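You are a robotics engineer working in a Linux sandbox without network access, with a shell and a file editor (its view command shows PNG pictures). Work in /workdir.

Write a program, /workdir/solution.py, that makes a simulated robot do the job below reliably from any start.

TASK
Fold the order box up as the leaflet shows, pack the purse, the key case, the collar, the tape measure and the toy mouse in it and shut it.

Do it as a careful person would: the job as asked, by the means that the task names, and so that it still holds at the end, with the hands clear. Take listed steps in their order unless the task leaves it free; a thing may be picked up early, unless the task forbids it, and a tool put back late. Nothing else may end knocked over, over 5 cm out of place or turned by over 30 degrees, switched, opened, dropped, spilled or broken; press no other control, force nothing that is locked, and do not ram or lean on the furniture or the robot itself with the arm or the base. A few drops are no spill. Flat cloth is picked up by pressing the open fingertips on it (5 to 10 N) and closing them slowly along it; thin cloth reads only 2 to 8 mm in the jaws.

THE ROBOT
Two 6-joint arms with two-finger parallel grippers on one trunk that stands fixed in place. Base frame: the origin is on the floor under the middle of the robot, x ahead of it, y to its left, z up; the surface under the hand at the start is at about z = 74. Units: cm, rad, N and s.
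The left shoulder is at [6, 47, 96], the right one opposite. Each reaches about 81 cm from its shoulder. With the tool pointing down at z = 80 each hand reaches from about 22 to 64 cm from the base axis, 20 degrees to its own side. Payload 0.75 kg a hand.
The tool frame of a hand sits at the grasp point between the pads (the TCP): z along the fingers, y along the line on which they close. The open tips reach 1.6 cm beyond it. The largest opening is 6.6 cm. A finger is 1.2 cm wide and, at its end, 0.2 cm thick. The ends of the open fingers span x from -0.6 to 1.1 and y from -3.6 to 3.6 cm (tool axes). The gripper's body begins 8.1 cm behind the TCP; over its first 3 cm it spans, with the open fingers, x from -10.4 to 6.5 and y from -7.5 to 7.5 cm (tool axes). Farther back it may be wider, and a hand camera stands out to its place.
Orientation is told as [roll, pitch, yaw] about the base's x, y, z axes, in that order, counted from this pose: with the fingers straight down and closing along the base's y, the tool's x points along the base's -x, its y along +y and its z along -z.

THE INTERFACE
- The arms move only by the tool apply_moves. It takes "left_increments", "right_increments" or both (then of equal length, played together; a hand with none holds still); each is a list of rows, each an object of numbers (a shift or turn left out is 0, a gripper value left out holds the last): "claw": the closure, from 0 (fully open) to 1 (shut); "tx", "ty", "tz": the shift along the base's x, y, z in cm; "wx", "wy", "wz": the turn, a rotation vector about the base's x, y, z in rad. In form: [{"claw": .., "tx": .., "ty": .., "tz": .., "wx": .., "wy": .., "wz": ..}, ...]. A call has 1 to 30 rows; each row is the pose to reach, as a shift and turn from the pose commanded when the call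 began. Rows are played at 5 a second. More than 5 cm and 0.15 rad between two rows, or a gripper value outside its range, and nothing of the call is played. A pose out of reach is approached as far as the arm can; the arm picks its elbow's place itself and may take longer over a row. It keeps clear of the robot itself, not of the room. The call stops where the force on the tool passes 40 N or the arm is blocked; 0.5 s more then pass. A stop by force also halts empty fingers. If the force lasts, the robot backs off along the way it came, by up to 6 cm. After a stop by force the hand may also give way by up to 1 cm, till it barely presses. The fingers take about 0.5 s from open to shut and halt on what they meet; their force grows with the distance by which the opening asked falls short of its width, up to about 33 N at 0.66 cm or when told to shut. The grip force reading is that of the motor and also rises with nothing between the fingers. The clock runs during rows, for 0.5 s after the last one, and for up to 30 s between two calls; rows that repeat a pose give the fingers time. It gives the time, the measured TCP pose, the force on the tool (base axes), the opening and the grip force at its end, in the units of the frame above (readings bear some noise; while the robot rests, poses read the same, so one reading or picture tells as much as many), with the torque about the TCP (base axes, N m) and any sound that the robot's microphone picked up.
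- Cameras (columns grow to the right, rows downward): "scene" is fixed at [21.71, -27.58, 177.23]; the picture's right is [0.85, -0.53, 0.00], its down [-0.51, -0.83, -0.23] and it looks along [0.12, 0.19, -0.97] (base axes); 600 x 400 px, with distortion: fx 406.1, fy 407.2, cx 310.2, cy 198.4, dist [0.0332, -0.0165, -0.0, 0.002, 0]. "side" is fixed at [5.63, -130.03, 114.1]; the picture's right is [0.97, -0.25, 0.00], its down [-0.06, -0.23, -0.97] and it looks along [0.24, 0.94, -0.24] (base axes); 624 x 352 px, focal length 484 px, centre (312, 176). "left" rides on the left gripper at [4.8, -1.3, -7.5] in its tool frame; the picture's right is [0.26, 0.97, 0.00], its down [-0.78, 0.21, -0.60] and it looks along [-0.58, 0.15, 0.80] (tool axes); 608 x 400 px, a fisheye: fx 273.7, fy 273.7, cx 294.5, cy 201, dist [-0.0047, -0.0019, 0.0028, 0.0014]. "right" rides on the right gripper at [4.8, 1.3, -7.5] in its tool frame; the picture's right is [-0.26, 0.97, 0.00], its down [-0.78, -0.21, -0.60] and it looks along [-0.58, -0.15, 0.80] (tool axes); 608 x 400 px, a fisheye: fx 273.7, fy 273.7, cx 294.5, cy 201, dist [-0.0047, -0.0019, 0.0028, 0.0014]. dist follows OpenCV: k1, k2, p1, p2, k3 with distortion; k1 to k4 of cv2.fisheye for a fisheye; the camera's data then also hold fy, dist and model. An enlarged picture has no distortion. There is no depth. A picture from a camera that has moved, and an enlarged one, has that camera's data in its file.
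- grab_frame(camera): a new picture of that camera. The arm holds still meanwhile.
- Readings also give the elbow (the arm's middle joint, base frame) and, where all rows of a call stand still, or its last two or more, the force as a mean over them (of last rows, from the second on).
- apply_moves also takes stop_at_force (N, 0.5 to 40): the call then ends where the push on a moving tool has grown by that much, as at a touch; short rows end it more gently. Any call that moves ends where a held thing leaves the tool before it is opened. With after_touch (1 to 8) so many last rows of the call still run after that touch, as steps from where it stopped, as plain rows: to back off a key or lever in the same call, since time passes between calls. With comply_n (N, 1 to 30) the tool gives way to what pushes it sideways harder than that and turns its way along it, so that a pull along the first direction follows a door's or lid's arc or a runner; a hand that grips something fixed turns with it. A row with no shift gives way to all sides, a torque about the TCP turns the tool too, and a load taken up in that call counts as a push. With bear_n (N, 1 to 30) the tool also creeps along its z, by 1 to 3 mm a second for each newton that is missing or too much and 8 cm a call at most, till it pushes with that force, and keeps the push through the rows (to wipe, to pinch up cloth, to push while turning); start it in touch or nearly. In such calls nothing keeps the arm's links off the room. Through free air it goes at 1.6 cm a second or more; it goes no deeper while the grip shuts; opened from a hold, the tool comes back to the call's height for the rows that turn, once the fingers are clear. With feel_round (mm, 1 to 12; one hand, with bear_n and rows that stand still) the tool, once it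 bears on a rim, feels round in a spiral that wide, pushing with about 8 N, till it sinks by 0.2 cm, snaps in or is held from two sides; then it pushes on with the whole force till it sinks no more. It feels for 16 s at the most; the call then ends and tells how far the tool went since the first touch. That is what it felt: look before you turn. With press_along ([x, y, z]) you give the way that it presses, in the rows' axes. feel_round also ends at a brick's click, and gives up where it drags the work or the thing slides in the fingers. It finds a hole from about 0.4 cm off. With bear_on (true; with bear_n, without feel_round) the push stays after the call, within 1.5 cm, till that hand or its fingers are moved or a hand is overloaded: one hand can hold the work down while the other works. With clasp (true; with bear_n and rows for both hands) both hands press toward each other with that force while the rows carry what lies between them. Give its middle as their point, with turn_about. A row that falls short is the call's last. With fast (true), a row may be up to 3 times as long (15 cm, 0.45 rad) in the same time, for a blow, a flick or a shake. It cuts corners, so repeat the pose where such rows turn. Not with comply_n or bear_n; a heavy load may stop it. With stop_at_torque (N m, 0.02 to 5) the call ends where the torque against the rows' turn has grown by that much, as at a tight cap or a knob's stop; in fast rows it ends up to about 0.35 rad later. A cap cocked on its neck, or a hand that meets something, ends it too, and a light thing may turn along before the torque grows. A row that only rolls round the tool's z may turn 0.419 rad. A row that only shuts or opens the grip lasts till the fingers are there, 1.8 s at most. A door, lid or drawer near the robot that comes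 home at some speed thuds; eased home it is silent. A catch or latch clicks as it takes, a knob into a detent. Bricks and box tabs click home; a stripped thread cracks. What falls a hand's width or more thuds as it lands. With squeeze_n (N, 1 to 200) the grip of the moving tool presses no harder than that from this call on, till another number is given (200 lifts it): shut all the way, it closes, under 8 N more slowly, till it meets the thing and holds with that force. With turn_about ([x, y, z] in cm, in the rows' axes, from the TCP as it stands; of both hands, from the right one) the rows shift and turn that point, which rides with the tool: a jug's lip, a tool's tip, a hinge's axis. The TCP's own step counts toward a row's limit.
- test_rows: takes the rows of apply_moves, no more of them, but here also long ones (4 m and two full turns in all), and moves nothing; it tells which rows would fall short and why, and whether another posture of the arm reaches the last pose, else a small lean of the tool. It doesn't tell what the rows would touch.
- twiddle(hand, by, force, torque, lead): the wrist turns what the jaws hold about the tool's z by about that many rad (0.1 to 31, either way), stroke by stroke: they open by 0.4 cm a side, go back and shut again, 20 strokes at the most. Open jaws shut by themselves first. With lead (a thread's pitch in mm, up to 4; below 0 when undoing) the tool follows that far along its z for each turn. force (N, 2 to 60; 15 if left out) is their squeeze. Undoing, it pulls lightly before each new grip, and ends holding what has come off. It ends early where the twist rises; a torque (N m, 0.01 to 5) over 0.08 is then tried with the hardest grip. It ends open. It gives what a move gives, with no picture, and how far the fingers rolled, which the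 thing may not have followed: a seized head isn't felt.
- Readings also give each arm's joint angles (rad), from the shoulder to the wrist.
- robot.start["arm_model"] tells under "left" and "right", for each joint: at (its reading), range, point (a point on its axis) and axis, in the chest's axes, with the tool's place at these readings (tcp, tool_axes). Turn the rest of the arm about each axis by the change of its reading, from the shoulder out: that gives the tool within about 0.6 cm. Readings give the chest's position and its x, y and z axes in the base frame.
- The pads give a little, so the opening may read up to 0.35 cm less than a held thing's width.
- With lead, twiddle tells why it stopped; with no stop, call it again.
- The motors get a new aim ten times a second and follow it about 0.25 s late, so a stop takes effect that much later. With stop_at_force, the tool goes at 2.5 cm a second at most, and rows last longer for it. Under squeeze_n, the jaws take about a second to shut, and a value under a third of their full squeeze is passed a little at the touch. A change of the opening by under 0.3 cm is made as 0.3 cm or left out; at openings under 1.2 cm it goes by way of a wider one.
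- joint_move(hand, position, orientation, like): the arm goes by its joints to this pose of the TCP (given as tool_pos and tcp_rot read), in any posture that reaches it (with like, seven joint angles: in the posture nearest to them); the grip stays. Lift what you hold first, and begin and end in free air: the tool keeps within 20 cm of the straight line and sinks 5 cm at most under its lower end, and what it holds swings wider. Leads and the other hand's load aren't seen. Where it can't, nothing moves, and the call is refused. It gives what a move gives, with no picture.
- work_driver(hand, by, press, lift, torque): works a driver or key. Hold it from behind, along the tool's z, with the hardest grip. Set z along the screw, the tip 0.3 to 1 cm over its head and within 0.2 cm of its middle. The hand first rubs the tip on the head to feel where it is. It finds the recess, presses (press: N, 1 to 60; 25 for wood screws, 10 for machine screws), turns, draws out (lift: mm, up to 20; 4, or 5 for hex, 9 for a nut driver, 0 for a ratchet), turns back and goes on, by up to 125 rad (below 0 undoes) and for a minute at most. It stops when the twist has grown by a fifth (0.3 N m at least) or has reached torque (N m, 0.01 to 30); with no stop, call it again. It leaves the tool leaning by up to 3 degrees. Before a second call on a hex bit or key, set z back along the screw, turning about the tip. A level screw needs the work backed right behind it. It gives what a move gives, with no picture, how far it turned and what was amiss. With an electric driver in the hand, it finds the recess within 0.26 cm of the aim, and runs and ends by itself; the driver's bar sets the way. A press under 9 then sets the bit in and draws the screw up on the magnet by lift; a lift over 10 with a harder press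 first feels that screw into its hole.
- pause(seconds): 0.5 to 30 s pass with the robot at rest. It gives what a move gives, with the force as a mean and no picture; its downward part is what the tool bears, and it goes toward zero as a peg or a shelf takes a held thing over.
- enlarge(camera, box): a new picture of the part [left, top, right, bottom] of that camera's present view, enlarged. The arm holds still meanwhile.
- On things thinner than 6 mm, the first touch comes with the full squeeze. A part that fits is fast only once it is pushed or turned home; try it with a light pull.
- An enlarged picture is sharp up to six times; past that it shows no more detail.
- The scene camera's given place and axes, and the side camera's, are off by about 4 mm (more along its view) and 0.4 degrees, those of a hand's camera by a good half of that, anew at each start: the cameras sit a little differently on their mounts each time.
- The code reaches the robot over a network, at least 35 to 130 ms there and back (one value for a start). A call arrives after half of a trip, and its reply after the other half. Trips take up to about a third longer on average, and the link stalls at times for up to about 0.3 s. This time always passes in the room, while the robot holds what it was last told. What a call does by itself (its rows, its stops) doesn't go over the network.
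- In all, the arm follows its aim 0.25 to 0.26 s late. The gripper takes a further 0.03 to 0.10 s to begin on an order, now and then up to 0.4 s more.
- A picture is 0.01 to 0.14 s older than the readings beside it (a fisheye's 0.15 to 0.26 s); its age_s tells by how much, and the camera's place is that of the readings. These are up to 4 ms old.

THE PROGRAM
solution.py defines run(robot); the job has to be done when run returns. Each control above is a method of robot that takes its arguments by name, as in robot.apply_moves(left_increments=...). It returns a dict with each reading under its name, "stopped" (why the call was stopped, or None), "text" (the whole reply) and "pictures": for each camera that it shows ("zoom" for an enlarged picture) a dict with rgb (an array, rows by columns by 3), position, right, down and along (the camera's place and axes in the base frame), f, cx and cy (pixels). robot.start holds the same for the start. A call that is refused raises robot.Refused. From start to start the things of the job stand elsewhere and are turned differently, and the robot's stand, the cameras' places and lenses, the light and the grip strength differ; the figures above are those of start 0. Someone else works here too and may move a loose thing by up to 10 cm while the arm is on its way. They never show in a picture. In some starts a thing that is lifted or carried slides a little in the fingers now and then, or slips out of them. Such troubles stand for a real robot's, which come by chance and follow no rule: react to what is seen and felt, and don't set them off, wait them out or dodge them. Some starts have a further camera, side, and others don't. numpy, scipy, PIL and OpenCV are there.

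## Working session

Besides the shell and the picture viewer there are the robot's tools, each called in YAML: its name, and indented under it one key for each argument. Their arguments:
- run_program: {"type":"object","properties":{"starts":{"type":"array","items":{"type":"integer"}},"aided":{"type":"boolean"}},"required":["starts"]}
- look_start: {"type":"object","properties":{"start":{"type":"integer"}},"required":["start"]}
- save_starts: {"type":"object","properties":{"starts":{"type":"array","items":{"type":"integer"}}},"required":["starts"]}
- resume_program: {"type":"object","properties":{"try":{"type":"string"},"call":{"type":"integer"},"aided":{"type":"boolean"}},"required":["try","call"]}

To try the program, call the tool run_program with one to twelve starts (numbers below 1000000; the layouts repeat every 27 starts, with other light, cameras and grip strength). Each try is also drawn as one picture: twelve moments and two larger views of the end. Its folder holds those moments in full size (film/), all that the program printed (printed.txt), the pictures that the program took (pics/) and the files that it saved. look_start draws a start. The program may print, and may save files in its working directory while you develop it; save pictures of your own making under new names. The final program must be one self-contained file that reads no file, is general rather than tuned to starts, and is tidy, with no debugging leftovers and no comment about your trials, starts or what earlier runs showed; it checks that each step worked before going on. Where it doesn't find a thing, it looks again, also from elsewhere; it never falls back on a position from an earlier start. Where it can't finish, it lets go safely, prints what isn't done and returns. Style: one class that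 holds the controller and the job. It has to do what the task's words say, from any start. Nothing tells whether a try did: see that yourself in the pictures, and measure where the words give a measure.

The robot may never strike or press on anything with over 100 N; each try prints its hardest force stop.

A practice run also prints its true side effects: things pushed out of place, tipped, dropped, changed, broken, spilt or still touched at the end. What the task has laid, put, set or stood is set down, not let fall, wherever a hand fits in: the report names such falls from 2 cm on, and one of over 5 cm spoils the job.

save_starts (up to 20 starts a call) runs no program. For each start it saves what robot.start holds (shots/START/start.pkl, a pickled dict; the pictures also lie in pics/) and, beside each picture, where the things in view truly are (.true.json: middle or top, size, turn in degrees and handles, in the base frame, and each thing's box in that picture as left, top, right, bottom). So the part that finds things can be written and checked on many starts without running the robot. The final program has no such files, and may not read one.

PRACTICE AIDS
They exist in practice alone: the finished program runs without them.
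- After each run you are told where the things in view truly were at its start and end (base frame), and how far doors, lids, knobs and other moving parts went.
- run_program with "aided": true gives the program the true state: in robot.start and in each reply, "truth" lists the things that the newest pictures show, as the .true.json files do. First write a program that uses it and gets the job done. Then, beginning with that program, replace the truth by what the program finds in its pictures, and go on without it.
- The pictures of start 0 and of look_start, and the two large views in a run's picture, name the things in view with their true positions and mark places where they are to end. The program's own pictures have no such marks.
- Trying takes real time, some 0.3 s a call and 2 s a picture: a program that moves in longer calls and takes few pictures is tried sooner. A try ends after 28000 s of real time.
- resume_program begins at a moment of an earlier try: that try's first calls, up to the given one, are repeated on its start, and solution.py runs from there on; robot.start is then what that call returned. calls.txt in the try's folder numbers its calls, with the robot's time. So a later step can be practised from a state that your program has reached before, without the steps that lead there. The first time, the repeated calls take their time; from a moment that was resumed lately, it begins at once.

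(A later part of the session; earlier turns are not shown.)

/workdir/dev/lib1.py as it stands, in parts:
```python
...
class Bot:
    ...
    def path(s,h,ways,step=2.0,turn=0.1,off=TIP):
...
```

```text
truly, at the end (base frame, cm): order box middle [38.0, 4.6, 74.1], turned -180.0 degrees; purse middle [32.5, 1.4, 75.1], turned 179.0 degrees; order box inside top [38.0, 4.5, 74.2], turned -180.0 degrees; key case middle [42.4, 1.4, 75.1], turned -179.0 degrees; collar middle [32.9, 7.5, 75.0], turned 169.0 degrees; tape measure middle [41.6, 7.5, 75.0], turned 142.0 degrees; toy mouse middle [37.4, 4.9, 75.1], turned -90.0 degrees; oil bottle middle [22.3, -58.3, 77.9], turned -90.0 degrees; thumb nut middle [28.8, 49.0, 74.8], turned -90.0 degrees; brass h type middle [28.8, 40.5, 75.1], turned -90.0 degrees; brass paw type middle [28.8, 35.0, 75.1], turned -90.0 degrees; dubbin tin middle [22.3, -65.5, 75.4], turned -90.0 degrees; brass e type middle [36.8, 35.0, 75.1], turned -90.0 degrees; type holder middle [42.8, 54.5, 76.0], turned -90.0 degrees; brass s type middle [44.8, 35.0, 75.1], turned -90.0 degrees; horsehair brush middle [22.3, -79.2, 75.7], turned -95.0 degrees
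truly, parts that move: order box right front ear turns from 90 (shut) to 0 (open) degrees: -0 at the start, -38.8 to 156.9 on the way, 89.6 at the end; order box right side turns from 90 (shut) to 0 (open) degrees: 0 at the start, 0 to 152.4 on the way, 89.8 at the end; order box front wall turns from 90 (shut) to 0 (open) degrees: -0 at the start, -0.2 to 90.5 on the way, 89.5 at the end; order box wall top turns from 90 (shut) to 0 (open) degrees: -0 at the start, -0.1 to 101.3 on the way, 88.3 at the end; order box inner wall turns from 90 (shut) to 0 (open) degrees: -0 at the start, -0.1 to 105.9 on the way, 90.9 at the end; order box right back ear turns from 90 (shut) to 0 (open) degrees: 0 at the start, -38.7 to 151.3 on the way, 89.5 at the end; order box lid flap turns from 90 (shut) to 0 (open) degrees: 0 at the start, 0 to 117.9 on the way, 85.6 at the end; order box left front ear turns from 90 (shut) to 0 (open) degrees: -0 at the start, -27.7 to 154.6 on the way, 89.6 at the end
The box is folded, packed and shut.

start 151: the program ran to its end; ended at 1260 s after 593 calls; force stops 0; side effects: none; picture: runs/120_start151/film.png
truly, at the start (base frame, cm): order box middle [35.0, 6.0, 74.1], turned 176.0 degrees; purse middle [32.0, 28.5, 75.1], turned -114.0 degrees; order box inside top [34.9, 5.9, 74.2], turned 176.0 degrees; key case middle [53.2, 26.2, 74.9], turned -47.0 degrees; collar middle [23.5, 28.0, 74.8], turned -140.0 degrees; tape measure middle [46.1, 23.9, 75.0], turned 107.0 degrees; toy mouse middle [65.9, 20.5, 74.9], turned -165.0 degrees; thumb nut middle [28.8, 49.0, 74.8], turned -90.0 degrees; brass h type middle [28.8, 40.5, 75.1], turned -90.0 degrees; order box right side middle [23.2, 6.8,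 74.1], turned to -0.0 degrees (shut 90.0, open 0.0); brass e type middle [36.8, 35.0, 75.1], turned -90.0 degrees; order box right back ear middle [22.4, -4.2, 74.1], turned to 0.0 degrees (shut 90.0, open 0.0); type holder middle [42.8, 54.5, 76.0], turned -90.0 degrees; order box back wall middle [34.1, -5.2, 74.1], turned to -0.0 degrees (shut 90.0, open 0.0); brass paw type middle [28.8, 35.0, 75.1], turned -90.0 degrees; end stop middle [28.8, 58.2, 74.7], turned -90.0 degrees
truly, at the end (base frame, cm): order box middle [38.8, 5.1, 74.1], turned -179.0 degrees; purse middle [33.7, 2.3, 75.1], turned -179.0 degrees; order box inside top [38.8, 5.0, 74.2], turned -179.0 degrees; key case middle [43.4, 2.0, 75.1], turned 1.0 degrees; collar middle [34.2, 8.1, 75.0], turned 180.0 degrees; tape measure middle [42.8, 8.0, 75.0], turned 118.0 degrees; oil bottle middle [22.3, -58.3, 77.9], turned -90.0 degrees; thumb nut middle [28.8, 49.0, 74.8], turned -90.0 degrees; brass h type middle [28.8, 40.5, 75.1], turned -90.0 degrees; brass paw type middle [28.8, 35.0, 75.1], turned -90.0 degrees; dubbin tin middle [22.3, -65.5, 75.4], turned -90.0 degrees; end stop middle [28.8, 58.2, 74.7], turned -90.0 degrees; brass e type middle [36.8, 35.0, 75.1], turned -90.0 degrees; type holder middle [42.8, 54.5, 76.0], turned -90.0 degrees; brass s type middle [44.8, 35.0, 75.1], turned -90.0 degrees; horsehair brush middle [22.3, -79.2, 75.7], turned -95.0 degrees
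truly, parts that move: order box right side turns from 90 (shut) to 0 (open) degrees: -0 at the start, -0 to 150.9 on the way, 89.8 at the end; order box right back ear turns from 90 (shut) to 0 (open) degrees: 0 at the start, -31.3 to 154.1 on the way, 89.5 at the end; order box back wall turns from 90 (shut) to 0 (open) degrees: -0 at the start, -0.4 to 90.5 on the way, 87.9 at the end; order box right front ear turns from 90 (shut) to 0 (open) degrees: -0 at the start, -31.4 to 155.4 on the way, 89.6 at the end; order box wall top turns from 90 (shut) to 0 (open) degrees: -0 at the start, -0.1 to 98.7 on the way, 88.5 at the end; order box front wall turns from 90 (shut) to 0 (open) degrees: -0 at the start, -0.2 to 90.5 on the way, 89.5 at the end; order box inner wall turns from 90 (shut) to 0 (open) degrees: -0 at the start, -0.2 to 103.5 on the way, 90.8 at the end; order box left front ear turns from 90 (shut) to 0 (open) degrees: -0 at the start, -38.6 to 153.5 on the way, 89.6 at the end
The box is folded, packed and shut.

start 152: the program ran to its end; ended at 1404 s after 666 calls; force stops 0; side effects: none; picture: runs/120_start152/film.png
truly, at the start (base frame, cm): order box middle [36.7, -12.0, 74.1], turned 179.0 degrees; purse middle [52.9, 22.5, 74.9], turned -103.0 degrees; order box inside top [36.7, -12.1, 74.2], turned 179.0 degrees; key case middle [40.6, 23.7, 74.9], turned -102.0 degrees; collar middle [29.9, 16.7, 74.8], turned -131.0 degrees; tape measure middle [48.5, 12.8, 74.8], turned -75.0 degrees; toy mouse middle [57.5, 12.0, 74.9], turned 166.0 degrees; brass e type middle [41.8, 30.0, 75.1], turned -90.0 degrees; brass s type middle [49.8, 30.0, 75.1], turned -90.0 degrees; brass paw type middle [33.8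, 30.0, 75.1], turned -90.0 degrees; brass h type middle [33.8, 35.5, 75.1], turned -90.0 degrees; order box right side middle [24.9, -11.7, 74.1], turned to -0.0 degrees (shut 90.0, open 0.0); order box right front ear middle [25.2, -0.6, 74.1], turned to -0.0 degrees (shut 90.0, open 0.0); order box front wall middle [37.0, -0.8, 74.1], turned to -0.0 degrees (shut 90.0, open 0.0); thumb nut middle [33.8, 44.0, 74.8], turned -90.0 degrees; order box wall top middle [37.0, 2.1, 74.1], turned to -0.0 degrees (shut 90.0, open 0.0)
truly, at the end (base frame, cm): order box middle [39.1, 5.0, 74.1], turned -179.0 degrees; purse middle [33.8, 2.0, 75.1], turned -179.0 degrees; order box inside top [39.1, 4.9, 74.2], turned -179.0 degrees; key case middle [43.6, 1.9, 75.1], turned -179.0 degrees; collar middle [34.8, 7.9, 75.0], turned -142.0 degrees; tape measure middle [43.4, 7.7, 75.0], turned -62.0 degrees; toy mouse middle [38.9, 4.9, 75.1], turned 86.0 degrees; oil bottle middle [27.3, -63.3, 77.9], turned -90.0 degrees; thumb nut middle [33.8, 44.0, 74.8], turned -90.0 degrees; end stop middle [33.8, 53.2, 74.7], turned -90.0 degrees; brass h type middle [33.8, 35.5, 75.1], turned -90.0 degrees; brass paw type middle [33.8, 30.0, 75.1], turned -90.0 degrees; dubbin tin middle [27.3, -70.5, 75.4], turned -90.0 degrees; type holder middle [47.8, 49.5, 76.0], turned -90.0 degrees; brass e type middle [41.8, 30.0, 75.1], turned -90.0 degrees; brass s type middle [49.8, 30.0, 75.1], turned -90.0 degrees
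truly, parts that move: order box right side turns from 90 (shut) to 0 (open) degrees: -0 at the start, -0 to 148.8 on the way, 89.6 at the end; order box right front ear turns from 90 (shut) to 0 (open) degrees: -0 at the start, -27.3 to 154.6 on the way, 89.6 at the end; order box front wall turns from 90 (shut) to 0 (open) degrees: -0 at the start, -0.1 to 90.5 on the way, 89.5 at the end; order box wall top turns from 90 (shut) to 0 (open) degrees: -0 at the start, -0.2 to 100.3 on the way, 87.7 at the end; order box lid flap turns from 90 (shut) to 0 (open) degrees: 0 at the start, 0 to 120.4 on the way, 86.3 at the end; order box right lid wing turns from 90 (shut) to 0 (open) degrees: 0 at the start, 0 to 157.2 on the way, 92.3 at the end; order box lid turns from 90 (shut) to 0 (open) degrees: 0 at the start, -8.3 to 93.7 on the way, 93.7 at the end; order box inner wall turns from 90 (shut) to 0 (open) degrees: -0 at the start, -0.2 to 105 on the way, 91.5 at the end
The box is folded, packed and shut.

start 153: the program ran to its end; ended at 1308 s after 606 calls; force stops 0; side effects: none; picture: runs/120_start153/film.png
truly, at the start (base frame, cm): order box middle [37.7, -15.0, 74.1], turned -154.0 degrees; purse middle [31.1, 17.7, 74.9], turned 163.0 degrees; order box inside top [37.7, -15.1, 74.2], turned -154.0 degrees; key case middle [40.7, 11.8, 74.9], turned 55.0 degrees; collar middle [21.9, 24.6, 74.8], turned 128.0 degrees; tape measure middle [50.5, 14.4, 74.8], turned 176.0 degrees; toy mouse middle [64.3, 16.8, 74.9], turned -2.0 degrees; brass e type middle [36.8, 25.0, 75.1], turned -90.0 degrees; brass paw type middle [28.8, 25.0, 75.1], turned -90.0 degrees; brass s type middle [44.8, 25.0, 75.1], turned -90.0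 degrees; brass h type middle [28.8, 30.5, 75.1], turned -90.0 degrees; order box front wall middle [32.9, -5.0, 74.1], turned to -0.0 degrees (shut 90.0, open 0.0); order box wall top middle [31.6, -2.3, 74.1], turned to -0.0 degrees (shut 90.0, open 0.0); order box right front ear middle [22.2, -10.1, 74.1], turned to -0.0 degrees (shut 90.0, open 0.0); order box inner wall middle [30.3, 0.3, 74.1], turned to -0.0 degrees (shut 90.0, open 0.0); order box right side middle [27.1, -20.1, 74.1], turned to -0.0 degrees (shut 90.0, open 0.0)
truly, at the end (base frame, cm): order box middle [38.9, 5.5, 74.1], turned -180.0 degrees; purse middle [33.7, 2.4, 75.1], turned 91.0 degrees; order box inside top [38.9, 5.4, 74.2], turned -180.0 degrees; key case middle [43.2, 2.4, 75.1], turned -1.0 degrees; collar middle [34.3, 8.6, 75.0], turned 144.0 degrees; tape measure middle [42.8, 8.6, 75.0], turned 166.0 degrees; toy mouse middle [38.7, 5.6, 75.1], turned -92.0 degrees; end stop middle [28.8, 48.2, 74.7], turned -90.0 degrees; thumb nut middle [28.8, 39.0, 74.8], turned -90.0 degrees; oil bottle middle [22.3, -68.3, 77.9], turned -90.0 degrees; brass h type middle [28.8, 30.5, 75.1], turned -90.0 degrees; type holder middle [42.8, 44.5, 76.0], turned -90.0 degrees; brass paw type middle [28.8, 25.0, 75.1], turned -90.0 degrees; dubbin tin middle [22.3, -75.5, 75.4], turned -90.0 degrees; brass e type middle [36.8, 25.0, 75.1], turned -90.0 degrees; brass s type middle [44.8, 25.0, 75.1], turned -90.0 degrees
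truly, parts that move: order box front wall turns from 90 (shut) to 0 (open) degrees: -0 at the start, -0.2 to 90.5 on the way, 89.5 at the end; order box wall top turns from 90 (shut) to 0 (open) degrees: -0 at the start, -0.2 to 100.2 on the way, 88.4 at the end; order box right front ear turns from 90 (shut) to 0 (open) degrees: -0 at the start, -40.3 to 155.9 on the way, 89.6 at the end; order box inner wall turns from 90 (shut) to 0 (open) degrees: -0 at the start, -0.2 to 97 on the way, 90.9 at the end; order box right side turns from 90 (shut) to 0 (open) degrees: -0 at the start, -0 to 152.7 on the way, 89.9 at the end; order box right lid wing turns from 90 (shut) to 0 (open) degrees: 0 at the start, 0 to 160.6 on the way, 94.2 at the end; order box left front ear turns from 90 (shut) to 0 (open) degrees: -0 at the start, -31.6 to 152.9 on the way, 89.6 at the end; order box left side turns from 90 (shut) to 0 (open) degrees: -0 at the start, -0 to 151 on the way, 89.9 at the end
The box is folded, packed and shut.

start 154: the program ran to its end; ended at 1364 s after 638 calls; force stops 0; side effects: none; picture: runs/120_start154/film.png
truly, at the start (base frame, cm): order box middle [40.3, -15.5, 74.1], turned -176.0 degrees; purse middle [61.7, 9.2, 74.9], turned 176.0 degrees; order box inside top [40.3, -15.6, 74.2], turned -176.0 degrees; key case middle [37.3, 10.4, 74.9], turned -8.0 degrees; collar middle [24.5, 4.7, 74.8], turned -133.0 degrees; tape measure middle [51.9, 10.2, 74.8], turned 99.0 degrees; toy mouse middle [60.1, -6.5, 74.9], turned -5.0 degrees; order box right side middle [28.5, -16.3, 74.1], turned to 0.0 degrees (shut 90.0, open 0.0); order box front wall middle [39.6, -4.4, 74.1], turned to -0.0 degrees (shut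 90.0, open 0.0); order box back wall middle [41.1, -26.7, 74.1], turned to -0.0 degrees (shut 90.0, open 0.0); order box left side middle [52.1, -14.7, 74.1], turned to 0.0 degrees (shut 90.0, open 0.0); order box wall top middle [39.4, -1.4, 74.1], turned to -0.0 degrees (shut 90.0, open 0.0); order box right front ear middle [27.8, -5.2, 74.1], turned to -0.0 degrees (shut 90.0, open 0.0); brass paw type middle [33.8, 20.0, 75.1], turned -90.0 degrees; order box right back ear middle [29.3, -27.4, 74.1], turned to 0.0 degrees (shut 90.0, open 0.0); brass e type middle [41.8, 20.0, 75.1], turned -90.0 degrees
truly, at the end (base frame, cm): order box middle [38.1, 5.4, 74.1], turned -178.0 degrees; purse middle [32.8, 2.2, 75.1], turned -178.0 degrees; order box inside top [38.1, 5.2, 74.2], turned -178.0 degrees; key case middle [42.1, 2.2, 75.1], turned 3.0 degrees; collar middle [33.3, 8.1, 75.0], turned 159.0 degrees; tape measure middle [42.2, 8.4, 75.0], turned 74.0 degrees; toy mouse middle [38.0, 5.6, 75.1], turned 86.0 degrees; end stop middle [33.8, 43.2, 74.7], turned -90.0 degrees; thumb nut middle [33.8, 34.0, 74.8], turned -90.0 degrees; oil bottle middle [27.3, -73.3, 77.9], turned -90.0 degrees; brass h type middle [33.8, 25.5, 75.1], turned -90.0 degrees; type holder middle [47.8, 39.5, 76.0], turned -90.0 degrees; brass paw type middle [33.8, 20.0, 75.1], turned -90.0 degrees; dubbin tin middle [27.3, -80.5, 75.4], turned -90.0 degrees; brass e type middle [41.8, 20.0, 75.1], turned -90.0 degrees; order box wall top middle [37.9, 13.6, 79.5], turned to 88.1 degrees (shut 90.0, open 0.0)
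truly, parts that move: order box right side turns from 90 (shut) to 0 (open) degrees: 0 at the start, 0 to 149.6 on the way, 89.8 at the end; order box front wall turns from 90 (shut) to 0 (open) degrees: -0 at the start, -0.2 to 90.5 on the way, 89.5 at the end; order box back wall turns from 90 (shut) to 0 (open) degrees: -0 at the start, -0.2 to 90.5 on the way, 87.9 at the end; order box left side turns from 90 (shut) to 0 (open) degrees: 0 at the start, 0 to 150.8 on the way, 89.8 at the end; order box wall top turns from 90 (shut) to 0 (open) degrees: -0 at the start, -0.1 to 100.2 on the way, 88.1 at the end; order box right front ear turns from 90 (shut) to 0 (open) degrees: -0 at the start, -27.7 to 155.7 on the way, 89.6 at the end; order box right back ear turns from 90 (shut) to 0 (open) degrees: 0 at the start, -27.7 to 154.2 on the way, 89.5 at the end; order box inner wall turns from 90 (shut) to 0 (open) degrees: -0 at the start, -0.3 to 104.6 on the way, 91.1 at the end
The box is folded, packed and shut.

start 155: the program ran to its end; ended at 1288 s after 584 calls; force stops 0; side effects: none; picture: runs/120_start155/film.png
truly, at the start (base frame, cm): order box middle [45.4, 0.0, 74.1], turned -173.0 degrees; purse middle [52.1, 26.6, 74.9], turned 91.0 degrees; order box inside top [45.5, -0.1, 74.2], turned -173.0 degrees; key case middle [36.6, 23.7, 74.9], turned 36.0 degrees; collar middle [25.6, 13.0, 74.8], turned 126.0 degrees; tape measure middle [23.9, -6.4, 74.8], turned 127.0 degrees; toy mouse middle [65.0, 21.2, 74.9], turned 100.0 degrees; order box right side middle [33.7, -1.5, 74.1], turned to 0.0 degrees (shut 90.0, open 0.0); order box right back ear middle [35.2, -12.5, 74.1], turned to 0.0 degrees (shut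 90.0, open 0.0); order box right front ear middle [32.3, 9.6, 74.1], turned to -0.0 degrees (shut 90.0, open 0.0); order box back wall middle [46.9, -11.0, 74.1], turned to -0.0 degrees (shut 90.0, open 0.0); order box front wall middle [44.0, 11.1, 74.1], turned to -0.0 degrees (shut 90.0, open 0.0); brass s type middle [44.8, 30.0, 75.1], turned -90.0 degrees; order box wall top middle [43.6, 14.0, 74.1], turned to -0.0 degrees (shut 90.0, open 0.0); brass e type middle [36.8, 30.0, 75.1], turned -90.0 degrees; order box inner wall middle [43.2, 16.9, 74.1], turned to -0.0 degrees (shut 90.0, open 0.0)
truly, at the end (base frame, cm): order box middle [39.6, 4.8, 74.1], turned 180.0 degrees; purse middle [34.8, 2.1, 75.1], turned -179.0 degrees; order box inside top [39.6, 4.7, 74.2], turned 180.0 degrees; key case middle [44.2, 1.7, 75.1], turned 0.0 degrees; collar middle [35.2, 7.9, 75.0], turned 116.0 degrees; tape measure middle [43.5, 7.8, 75.0], turned 137.0 degrees; toy mouse middle [39.1, 5.0, 75.1], turned 95.0 degrees; thumb nut middle [28.8, 44.0, 74.8], turned -90.0 degrees; oil bottle middle [22.3, -63.3, 77.9], turned -90.0 degrees; end stop middle [28.8, 53.2, 74.7], turned -90.0 degrees; brass h type middle [28.8, 35.5, 75.1], turned -90.0 degrees; brass paw type middle [28.8, 30.0, 75.1], turned -90.0 degrees; type holder middle [42.8, 49.5, 76.0], turned -90.0 degrees; dubbin tin middle [22.3, -70.5, 75.4], turned -90.0 degrees; brass e type middle [36.8, 30.0, 75.1], turned -90.0 degrees; brass s type middle [44.8, 30.0, 75.1], turned -90.0 degrees
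truly, parts that move: order box right side turns from 90 (shut) to 0 (open) degrees: 0 at the start, 0 to 151.1 on the way, 89.8 at the end; order box right back ear turns from 90 (shut) to 0 (open) degrees: 0 at the start, -32.2 to 153.4 on the way, 89.5 at the end; order box right front ear turns from 90 (shut) to 0 (open) degrees: -0 at the start, -32.2 to 156 on the way, 89.6 at the end; order box back wall turns from 90 (shut) to 0 (open) degrees: -0 at the start, -0.3 to 90.5 on the way, 87.9 at the end; order box front wall turns from 90 (shut) to 0 (open) degrees: -0 at the start, -0.2 to 90.5 on the way, 89.5 at the end; order box wall top turns from 90 (shut) to 0 (open) degrees: -0 at the start, -0.3 to 100.6 on the way, 88.5 at the end; order box inner wall turns from 90 (shut) to 0 (open) degrees: -0 at the start, -0 to 104.1 on the way, 90.7 at the end; order box left front ear turns from 90 (shut) to 0 (open) degrees: -0 at the start, -27.7 to 153.6 on the way, 89.6 at the end
The box is folded, packed and shut.

start 156: the program ran to its end; ended at 1228 s after 573 calls; force stops 0; side effects: none; picture: runs/120_start156/film.png
truly, at the start (base frame, cm): order box middle [43.3, -11.5, 74.1], turned 166.0 degrees; purse middle [48.7, 18.1, 74.9], turned 61.0 degrees; order box inside top [43.3, -11.7, 74.2], turned 166.0 degrees; key case middle [38.7, 12.2, 74.9], turned 180.0 degrees; collar middle [31.6, 18.6, 74.8], turned 93.0 degrees; tape measure middle [57.2, 22.8, 74.8], turned 12.0 degrees; toy mouse middle [61.9, 15.2, 74.9], turned -55.0 degrees; order box right side middle [31.8, -8.7, 74.1], turned to 0.0 degrees (shut 90.0, open 0.0); order box right front ear middle [34.5, 2.1, 74.1], turned to -0.0 degrees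 (shut 90.0, open 0.0); order box right back ear middle [29.2, -19.5, 74.1], turned to 0.0 degrees (shut 90.0, open 0.0); order box front wall middle [45.9, -0.7, 74.1], turned to -0.0 degrees (shut 90.0, open 0.0); order box wall top middle [46.6, 2.2, 74.1], turned to -0.0 degrees (shut 90.0, open 0.0); order box back wall middle [40.7, -22.4, 74.1], turned to -0.0 degrees (shut 90.0, open 0.0); brass paw type middle [33.8, 30.0, 75.1], turned -90.0 degrees; order box inner wall middle [47.3, 5.0, 74.1], turned to -0.0 degrees (shut 90.0, open 0.0); brass e type middle [41.8, 30.0, 75.1], turned -90.0 degrees
truly, at the end (base frame, cm): order box middle [39.0, 5.0, 74.1], turned -177.0 degrees; purse middle [34.2, 1.8, 75.1], turned 2.0 degrees; order box inside top [39.0, 4.8, 74.2], turned -177.0 degrees; key case middle [43.3, 2.0, 75.1], turned -178.0 degrees; collar middle [34.1, 7.6, 75.0], turned 141.0 degrees; tape measure middle [43.3, 8.2, 75.0], turned -15.0 degrees; toy mouse middle [38.6, 5.4, 75.1], turned -88.0 degrees; oil bottle middle [27.3, -63.3, 77.9], turned -90.0 degrees; thumb nut middle [33.8, 44.0, 74.8], turned -90.0 degrees; end stop middle [33.8, 53.2, 74.7], turned -90.0 degrees; brass h type middle [33.8, 35.5, 75.1], turned -90.0 degrees; brass paw type middle [33.8, 30.0, 75.1], turned -90.0 degrees; dubbin tin middle [27.3, -70.5, 75.4], turned -90.0 degrees; brass e type middle [41.8, 30.0, 75.1], turned -90.0 degrees; type holder middle [47.8, 49.5, 76.0], turned -90.0 degrees; brass s type middle [49.8, 30.0, 75.1], turned -90.0 degrees
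truly, parts that move: order box right side turns from 90 (shut) to 0 (open) degrees: 0 at the start, 0 to 149.9 on the way, 89.8 at the end; order box right front ear turns from 90 (shut) to 0 (open) degrees: -0 at the start, -27.7 to 156.1 on the way, 89.6 at the end; order box right back ear turns from 90 (shut) to 0 (open) degrees: 0 at the start, -27.7 to 153.2 on the way, 89.5 at the end; order box front wall turns from 90 (shut) to 0 (open) degrees: -0 at the start, -0.2 to 90.6 on the way, 89.5 at the end; order box wall top turns from 90 (shut) to 0 (open) degrees: -0 at the start, -0.1 to 101.2 on the way, 88.3 at the end; order box back wall turns from 90 (shut) to 0 (open) degrees: -0 at the start, -0.3 to 90.5 on the way, 87.9 at the end; order box inner wall turns from 90 (shut) to 0 (open) degrees: -0 at the start, -0.3 to 104 on the way, 91 at the end; order box lid flap turns from 90 (shut) to 0 (open) degrees: 0 at the start, 0 to 118.8 on the way, 85.6 at the end
The box is folded, packed and shut.

start 157: the program ran to its end; ended at 1309 s after 607 calls; force stops 0; side effects: none; picture: runs/120_start157/film.png
truly, at the start (base frame, cm): order box middle [38.1, -2.8, 74.1], turned -177.0 degrees; purse middle [35.9, 19.2, 75.1], turned 79.0 degrees; order box inside top [38.1, -2.9, 74.2], turned -177.0 degrees; key case middle [56.8, 24.5, 74.9], turned 167.0 degrees; collar middle [28.4, 17.0, 75.0], turned 121.0 degrees; tape measure middle [61.3, 9.0, 74.8], turned -179.0 degrees; toy mouse middle [42.7, 18.5, 75.0], turned -14.0 degrees; order box right side middle [26.3, -3.4, 74.1], turned to 0.0 degrees (shut 90.0, open 0.0); order box back wall middle [38.7, -13.9, 74.1], turned to -0.0 degrees (shut 90.0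, open 0.0); order box front wall middle [37.5, 8.4, 74.1], turned to -0.0 degrees (shut 90.0, open 0.0); order box right back ear middle [27.0, -14.5, 74.1], turned to 0.0 degrees (shut 90.0, open 0.0); brass h type middle [33.8, 30.5, 75.1], turned -90.0 degrees; order box left side middle [49.9, -2.1, 74.1], turned to -0.0 degrees (shut 90.0, open 0.0); order box right front ear middle [25.7, 7.7, 74.1], turned to -0.0 degrees (shut 90.0, open 0.0); order box wall top middle [37.3, 11.3, 74.1], turned to -0.0 degrees (shut 90.0, open 0.0); thumb nut middle [33.8, 39.0, 74.8], turned -90.0 degrees
truly, at the end (base frame, cm): order box middle [39.2, 5.5, 74.1], turned -179.0 degrees; purse middle [33.7, 2.5, 75.1], turned 2.0 degrees; order box inside top [39.2, 5.4, 74.2], turned -179.0 degrees; key case middle [43.2, 2.3, 75.1], turned -179.0 degrees; collar middle [34.7, 8.6, 75.0], turned 36.0 degrees; tape measure middle [43.2, 8.5, 75.0], turned -149.0 degrees; toy mouse middle [38.8, 5.3, 75.1], turned -88.0 degrees; end stop middle [33.8, 48.2, 74.7], turned -90.0 degrees; thumb nut middle [33.8, 39.0, 74.8], turned -90.0 degrees; oil bottle middle [27.3, -68.3, 77.9], turned -90.0 degrees; brass h type middle [33.8, 30.5, 75.1], turned -90.0 degrees; type holder middle [47.8, 44.5, 76.0], turned -90.0 degrees; brass paw type middle [33.8, 25.0, 75.1], turned -90.0 degrees; dubbin tin middle [27.3, -75.5, 75.4], turned -90.0 degrees; brass e type middle [41.8, 25.0, 75.1], turned -90.0 degrees; brass s type middle [49.8, 25.0, 75.1], turned -90.0 degrees
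truly, parts that move: order box right side turns from 90 (shut) to 0 (open) degrees: 0 at the start, 0 to 150.6 on the way, 89.8 at the end; order box back wall turns from 90 (shut) to 0 (open) degrees: -0 at the start, -0.7 to 90.5 on the way, 87.9 at the end; order box front wall turns from 90 (shut) to 0 (open) degrees: -0 at the start, -0.2 to 90.5 on the way, 89.5 at the end; order box right back ear turns from 90 (shut) to 0 (open) degrees: 0 at the start, -29.6 to 152.3 on the way, 89.5 at the end; order box left side turns from 90 (shut) to 0 (open) degrees: -0 at the start, -0 to 152.4 on the way, 89.9 at the end; order box right front ear turns from 90 (shut) to 0 (open) degrees: -0 at the start, -29.7 to 154 on the way, 89.6 at the end; order box wall top turns from 90 (shut) to 0 (open) degrees: -0 at the start, -0.3 to 101.2 on the way, 87.8 at the end; order box lid flap turns from 90 (shut) to 0 (open) degrees: 0 at the start, 0 to 117.9 on the way, 86 at the end
Trying again, as the collar is not in the fingers.
The box is folded, packed and shut.

start 158: the program ran to its end; ended at 1260 s after 591 calls; force stops 0; side effects: none; picture: runs/120_start158/film.png
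truly, at the start (base frame, cm): order box middle [45.0, -1.7, 74.1], turned -180.0 degrees; purse middle [48.9, 27.1, 74.9], turned 50.0 degrees; order box inside top [45.0, -1.9, 74.2], turned -180.0 degrees; key case middle [32.9, 24.2, 74.9], turned -98.0 degrees; collar middle [24.9, 24.8, 74.8], turned 130.0 degrees; tape measure middle [40.2, 25.7, 74.8], turned 151.0 degrees; toy mouse middle [58.0, 17.0, 74.9], turned 175.0 degrees; brass paw type middle [28.8, 35.0, 75.1], turned -90.0 degrees; brass e type middle [36.8, 35.0, 75.1], turned -90.0 degrees; brass h type middle [28.8, 40.5, 75.1], turned -90.0 degrees; order box right side middle [33.2, -1.7, 74.1], turned to 0.0 degrees (shut 90.0, open 0.0); brass s type middle [44.8, 35.0, 75.1], turned -90.0 degrees; order box right front ear middle [33.2, 9.4, 74.1], turned to -0.0 degrees (shut 90.0, open 0.0); thumb nut middle [28.8, 49.0, 74.8], turned -90.0 degrees; order box right back ear middle [33.2, -12.8, 74.1], turned to 0.0 degrees (shut 90.0, open 0.0); order box front wall middle [45.0, 9.4, 74.1], turned to -0.0 degrees (shut 90.0, open 0.0)
truly, at the end (base frame, cm): order box middle [39.1, 4.4, 74.1], turned -179.0 degrees; purse middle [34.0, 1.1, 75.1], turned 1.0 degrees; order box inside top [39.1, 4.3, 74.2], turned -179.0 degrees; key case middle [43.3, 1.2, 75.1], turned -178.0 degrees; collar middle [34.4, 7.0, 75.0], turned 131.0 degrees; tape measure middle [43.0, 7.4, 75.0], turned 153.0 degrees; toy mouse middle [38.9, 4.2, 75.1], turned 90.0 degrees; oil bottle middle [22.3, -58.3, 77.9], turned -90.0 degrees; thumb nut middle [28.8, 49.0, 74.8], turned -90.0 degrees; brass h type middle [28.8, 40.5, 75.1], turned -90.0 degrees; brass paw type middle [28.8, 35.0, 75.1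], turned -90.0 degrees; dubbin tin middle [22.3, -65.5, 75.4], turned -90.0 degrees; brass e type middle [36.8, 35.0, 75.1], turned -90.0 degrees; type holder middle [42.8, 54.5, 76.0], turned -90.0 degrees; brass s type middle [44.8, 35.0, 75.1], turned -90.0 degrees; wooden care box middle [42.8, -70.5, 75.3], turned -90.0 degrees
truly, parts that move: order box right side turns from 90 (shut) to 0 (open) degrees: 0 at the start, 0 to 151.4 on the way, 89.8 at the end; order box right front ear turns from 90 (shut) to 0 (open) degrees: -0 at the start, -33.9 to 154.1 on the way, 89.6 at the end; order box right back ear turns from 90 (shut) to 0 (open) degrees: 0 at the start, -33.8 to 153.1 on the way, 89.5 at the end; order box front wall turns from 90 (shut) to 0 (open) degrees: -0 at the start, -0.2 to 90.5 on the way, 89.5 at the end; order box wall top turns from 90 (shut) to 0 (open) degrees: -0 at the start, -0.3 to 98.8 on the way, 87.6 at the end; order box inner wall turns from 90 (shut) to 0 (open) degrees: -0 at the start, -0.2 to 104.5 on the way, 91.6 at the end; order box left front ear turns from 90 (shut) to 0 (open) degrees: -0 at the start, -26.6 to 151.8 on the way, 89.6 at the end; order box left side turns from 90 (shut) to 0 (open) degrees: 0 at the start, 0 to 148.7 on the way, 89.6 at the end
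The box is folded, packed and shut.
```

View /workdir/runs/120_start151/film.png

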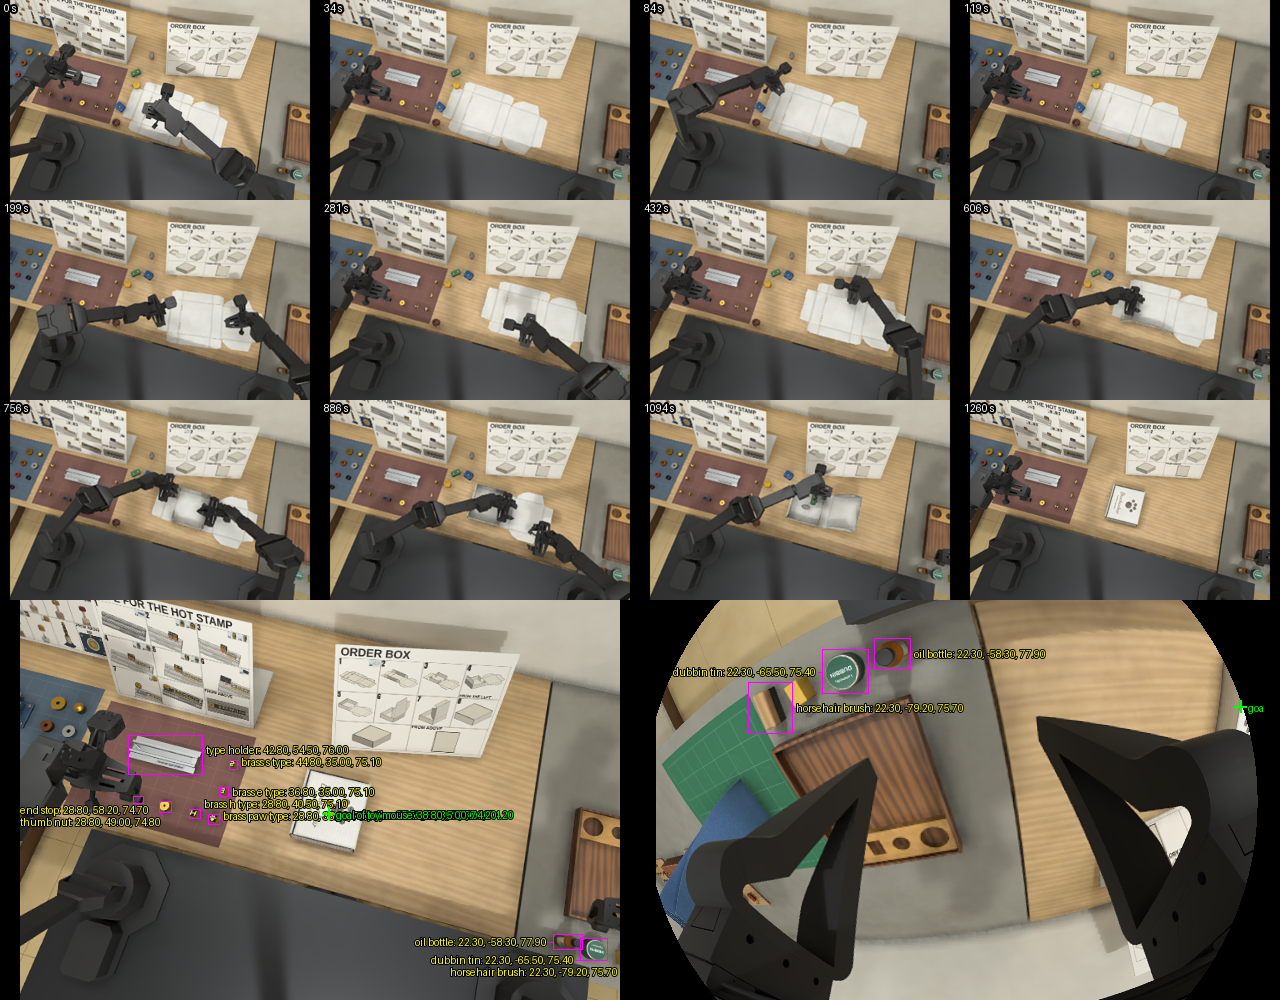

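```bash
cd /workdir; ls runs/120_start151 runs/120_start151/film; ls runs/120_start151/pics | grep png | tail -12; cat dev/patch.py; cat dev/mont.py
```

```text
runs/120_start151:
calls.txt
film
film.png
pics
printed.txt
solution.py

runs/120_start151/film:
00_0s.png
01_34s.png
02_84s.png
03_119s.png
04_199s.png
05_281s.png
06_432s.png
07_606s.png
08_756s.png
09_886s.png
10_1094s.png
11_1260s.png
614_zoom.png
615_zoom.png
616_zoom.png
617_zoom.png
618_zoom.png
619_zoom.png
620_zoom.png
621_zoom.png
622_zoom.png
647_zoom.png
648_zoom.png
650_left.png
# patch.py run x y half first last step  -> crops of all overhead pictures round a table point
import sys,glob,json,os,cv2,numpy as np
sys.path.insert(0,'/workdir/dev'); from lib import *
run=sys.argv[1]; x,y,h=map(float,sys.argv[2:5]); a,b,st=map(int,sys.argv[5:8])
fs=[f for f in sorted(glob.glob(f'/workdir/runs/{run}/pics/*.png'),key=lambda f:int(os.path.basename(f).split('_')[0])) if f.endswith(('zoom.png','scene.png')) and a<=int(os.path.basename(f).split('_')[0])<=b]
ims=[]
for f in fs:
    m=json.load(open(f[:-4]+'.json')); m['rgb']=cv2.imread(f); c=BoxJob.camera(m)
    g=plan(60/h,(x-h,y-h),(x+h-1e-6,y+h-1e-6)); p=project(c,np.insert(g,2,75,-1))
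    im=sample(np.float32(m['rgb']),p)[::-1,::-1].astype(np.uint8).copy()
    if (im[55:65,55:65].sum(-1)==0).any(): continue
    cv2.putText(im,os.path.basename(f).split('_')[0],(2,12),0,.4,(0,255,0),1); ims.append(im)
ims=ims[::st]
while len(ims)%10: ims.append(np.zeros_like(ims[0]))
cv2.imwrite('/workdir/dev/v.png',np.vstack([np.hstack(ims[i:i+10]) for i in range(0,len(ims),10)])); print(len(ims))
#!/usr/bin/env python3
# mont.py run [cols] [scale] [selection...]  -> dev/v.png
import sys,glob,cv2,numpy as np,os
run=sorted(glob.glob(f'/workdir/runs/*{sys.argv[1]}_*'))[-1] if not os.path.isdir(sys.argv[1]) else sys.argv[1]
cols=int(sys.argv[2]); sc=float(sys.argv[3])
fs=[f for f in sorted(glob.glob(run+'/pics/*.png'),key=lambda f:int(os.path.basename(f).split('_')[0])) if not os.path.basename(f).startswith('000')]
sel=sys.argv[4:]
if sel:
    out=[]
    for s in sel:
        if ':' in s:
            a=[int(x) if x else None for x in s.split(':')]; out+=fs[slice(*a)]
        elif s.lstrip('-').isdigit(): out.append(fs[int(s)])
        else: out+=sorted(glob.glob(run+'/'+s))
    fs=out
W,H=int(610*sc),int(400*sc); ims=[]
for f in fs:
    im=cv2.imread(f); k=min(W/im.shape[1],H/im.shape[0]); im=cv2.resize(im,None,fx=k,fy=k,interpolation=cv2.INTER_AREA)
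    t=np.zeros((H,W,3),np.uint8); t[:im.shape[0],:im.shape[1]]=im[:H,:W]
    cv2.putText(t,os.path.basename(f)[:-4],(3,14),0,0.45,(0,0,255),1); ims.append(t)
while len(ims)%cols: ims.append(np.zeros((H,W,3),np.uint8))
cv2.imwrite('/workdir/dev/v.png',np.vstack([np.hstack(ims[i:i+cols]) for i in range(0,len(ims),cols)]))
print(run,len(fs))
```

```bash
cd /workdir; cat > dev/ends.py <<'E'
# ends.py batch -> last overhead before shutting, after shutting, and the hand's front view, for each try
import sys,glob,os,cv2,numpy as np
ims=[]
for run in sorted(glob.glob(f'/workdir/runs/{sys.argv[1]}_start*')):
    fs=sorted(glob.glob(run+'/pics/*.png'),key=lambda f:int(os.path.basename(f).split('_')[0]))
    n=[int(os.path.basename(f).split('_')[0]) for f in fs]
    k=max(i for i in range(len(n)-1) if n[i+1]-n[i]>12)
    row=[]
    for f in (fs[k],fs[-2],fs[-1]):
        im=cv2.imread(f); h,w=im.shape[:2]
        if f==fs[-2]: im=im[h//8:-h//8,w//8:-w//8]
        im=cv2.resize(im,(270,180),interpolation=cv2.INTER_AREA)
        cv2.putText(im,run[-3:]+' '+os.path.basename(f)[:-4],(3,14),0,.45,(0,0,255),1); row.append(im)
    ims.append(np.hstack(row))
if len(ims)%2: ims.append(ims[0]*0)
cv2.imwrite('/workdir/dev/v.png',np.vstack([np.hstack(ims[i:i+2]) for i in range(0,len(ims),2)]))
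E
python3 dev/ends.py 120
```

```text
(no output)
```

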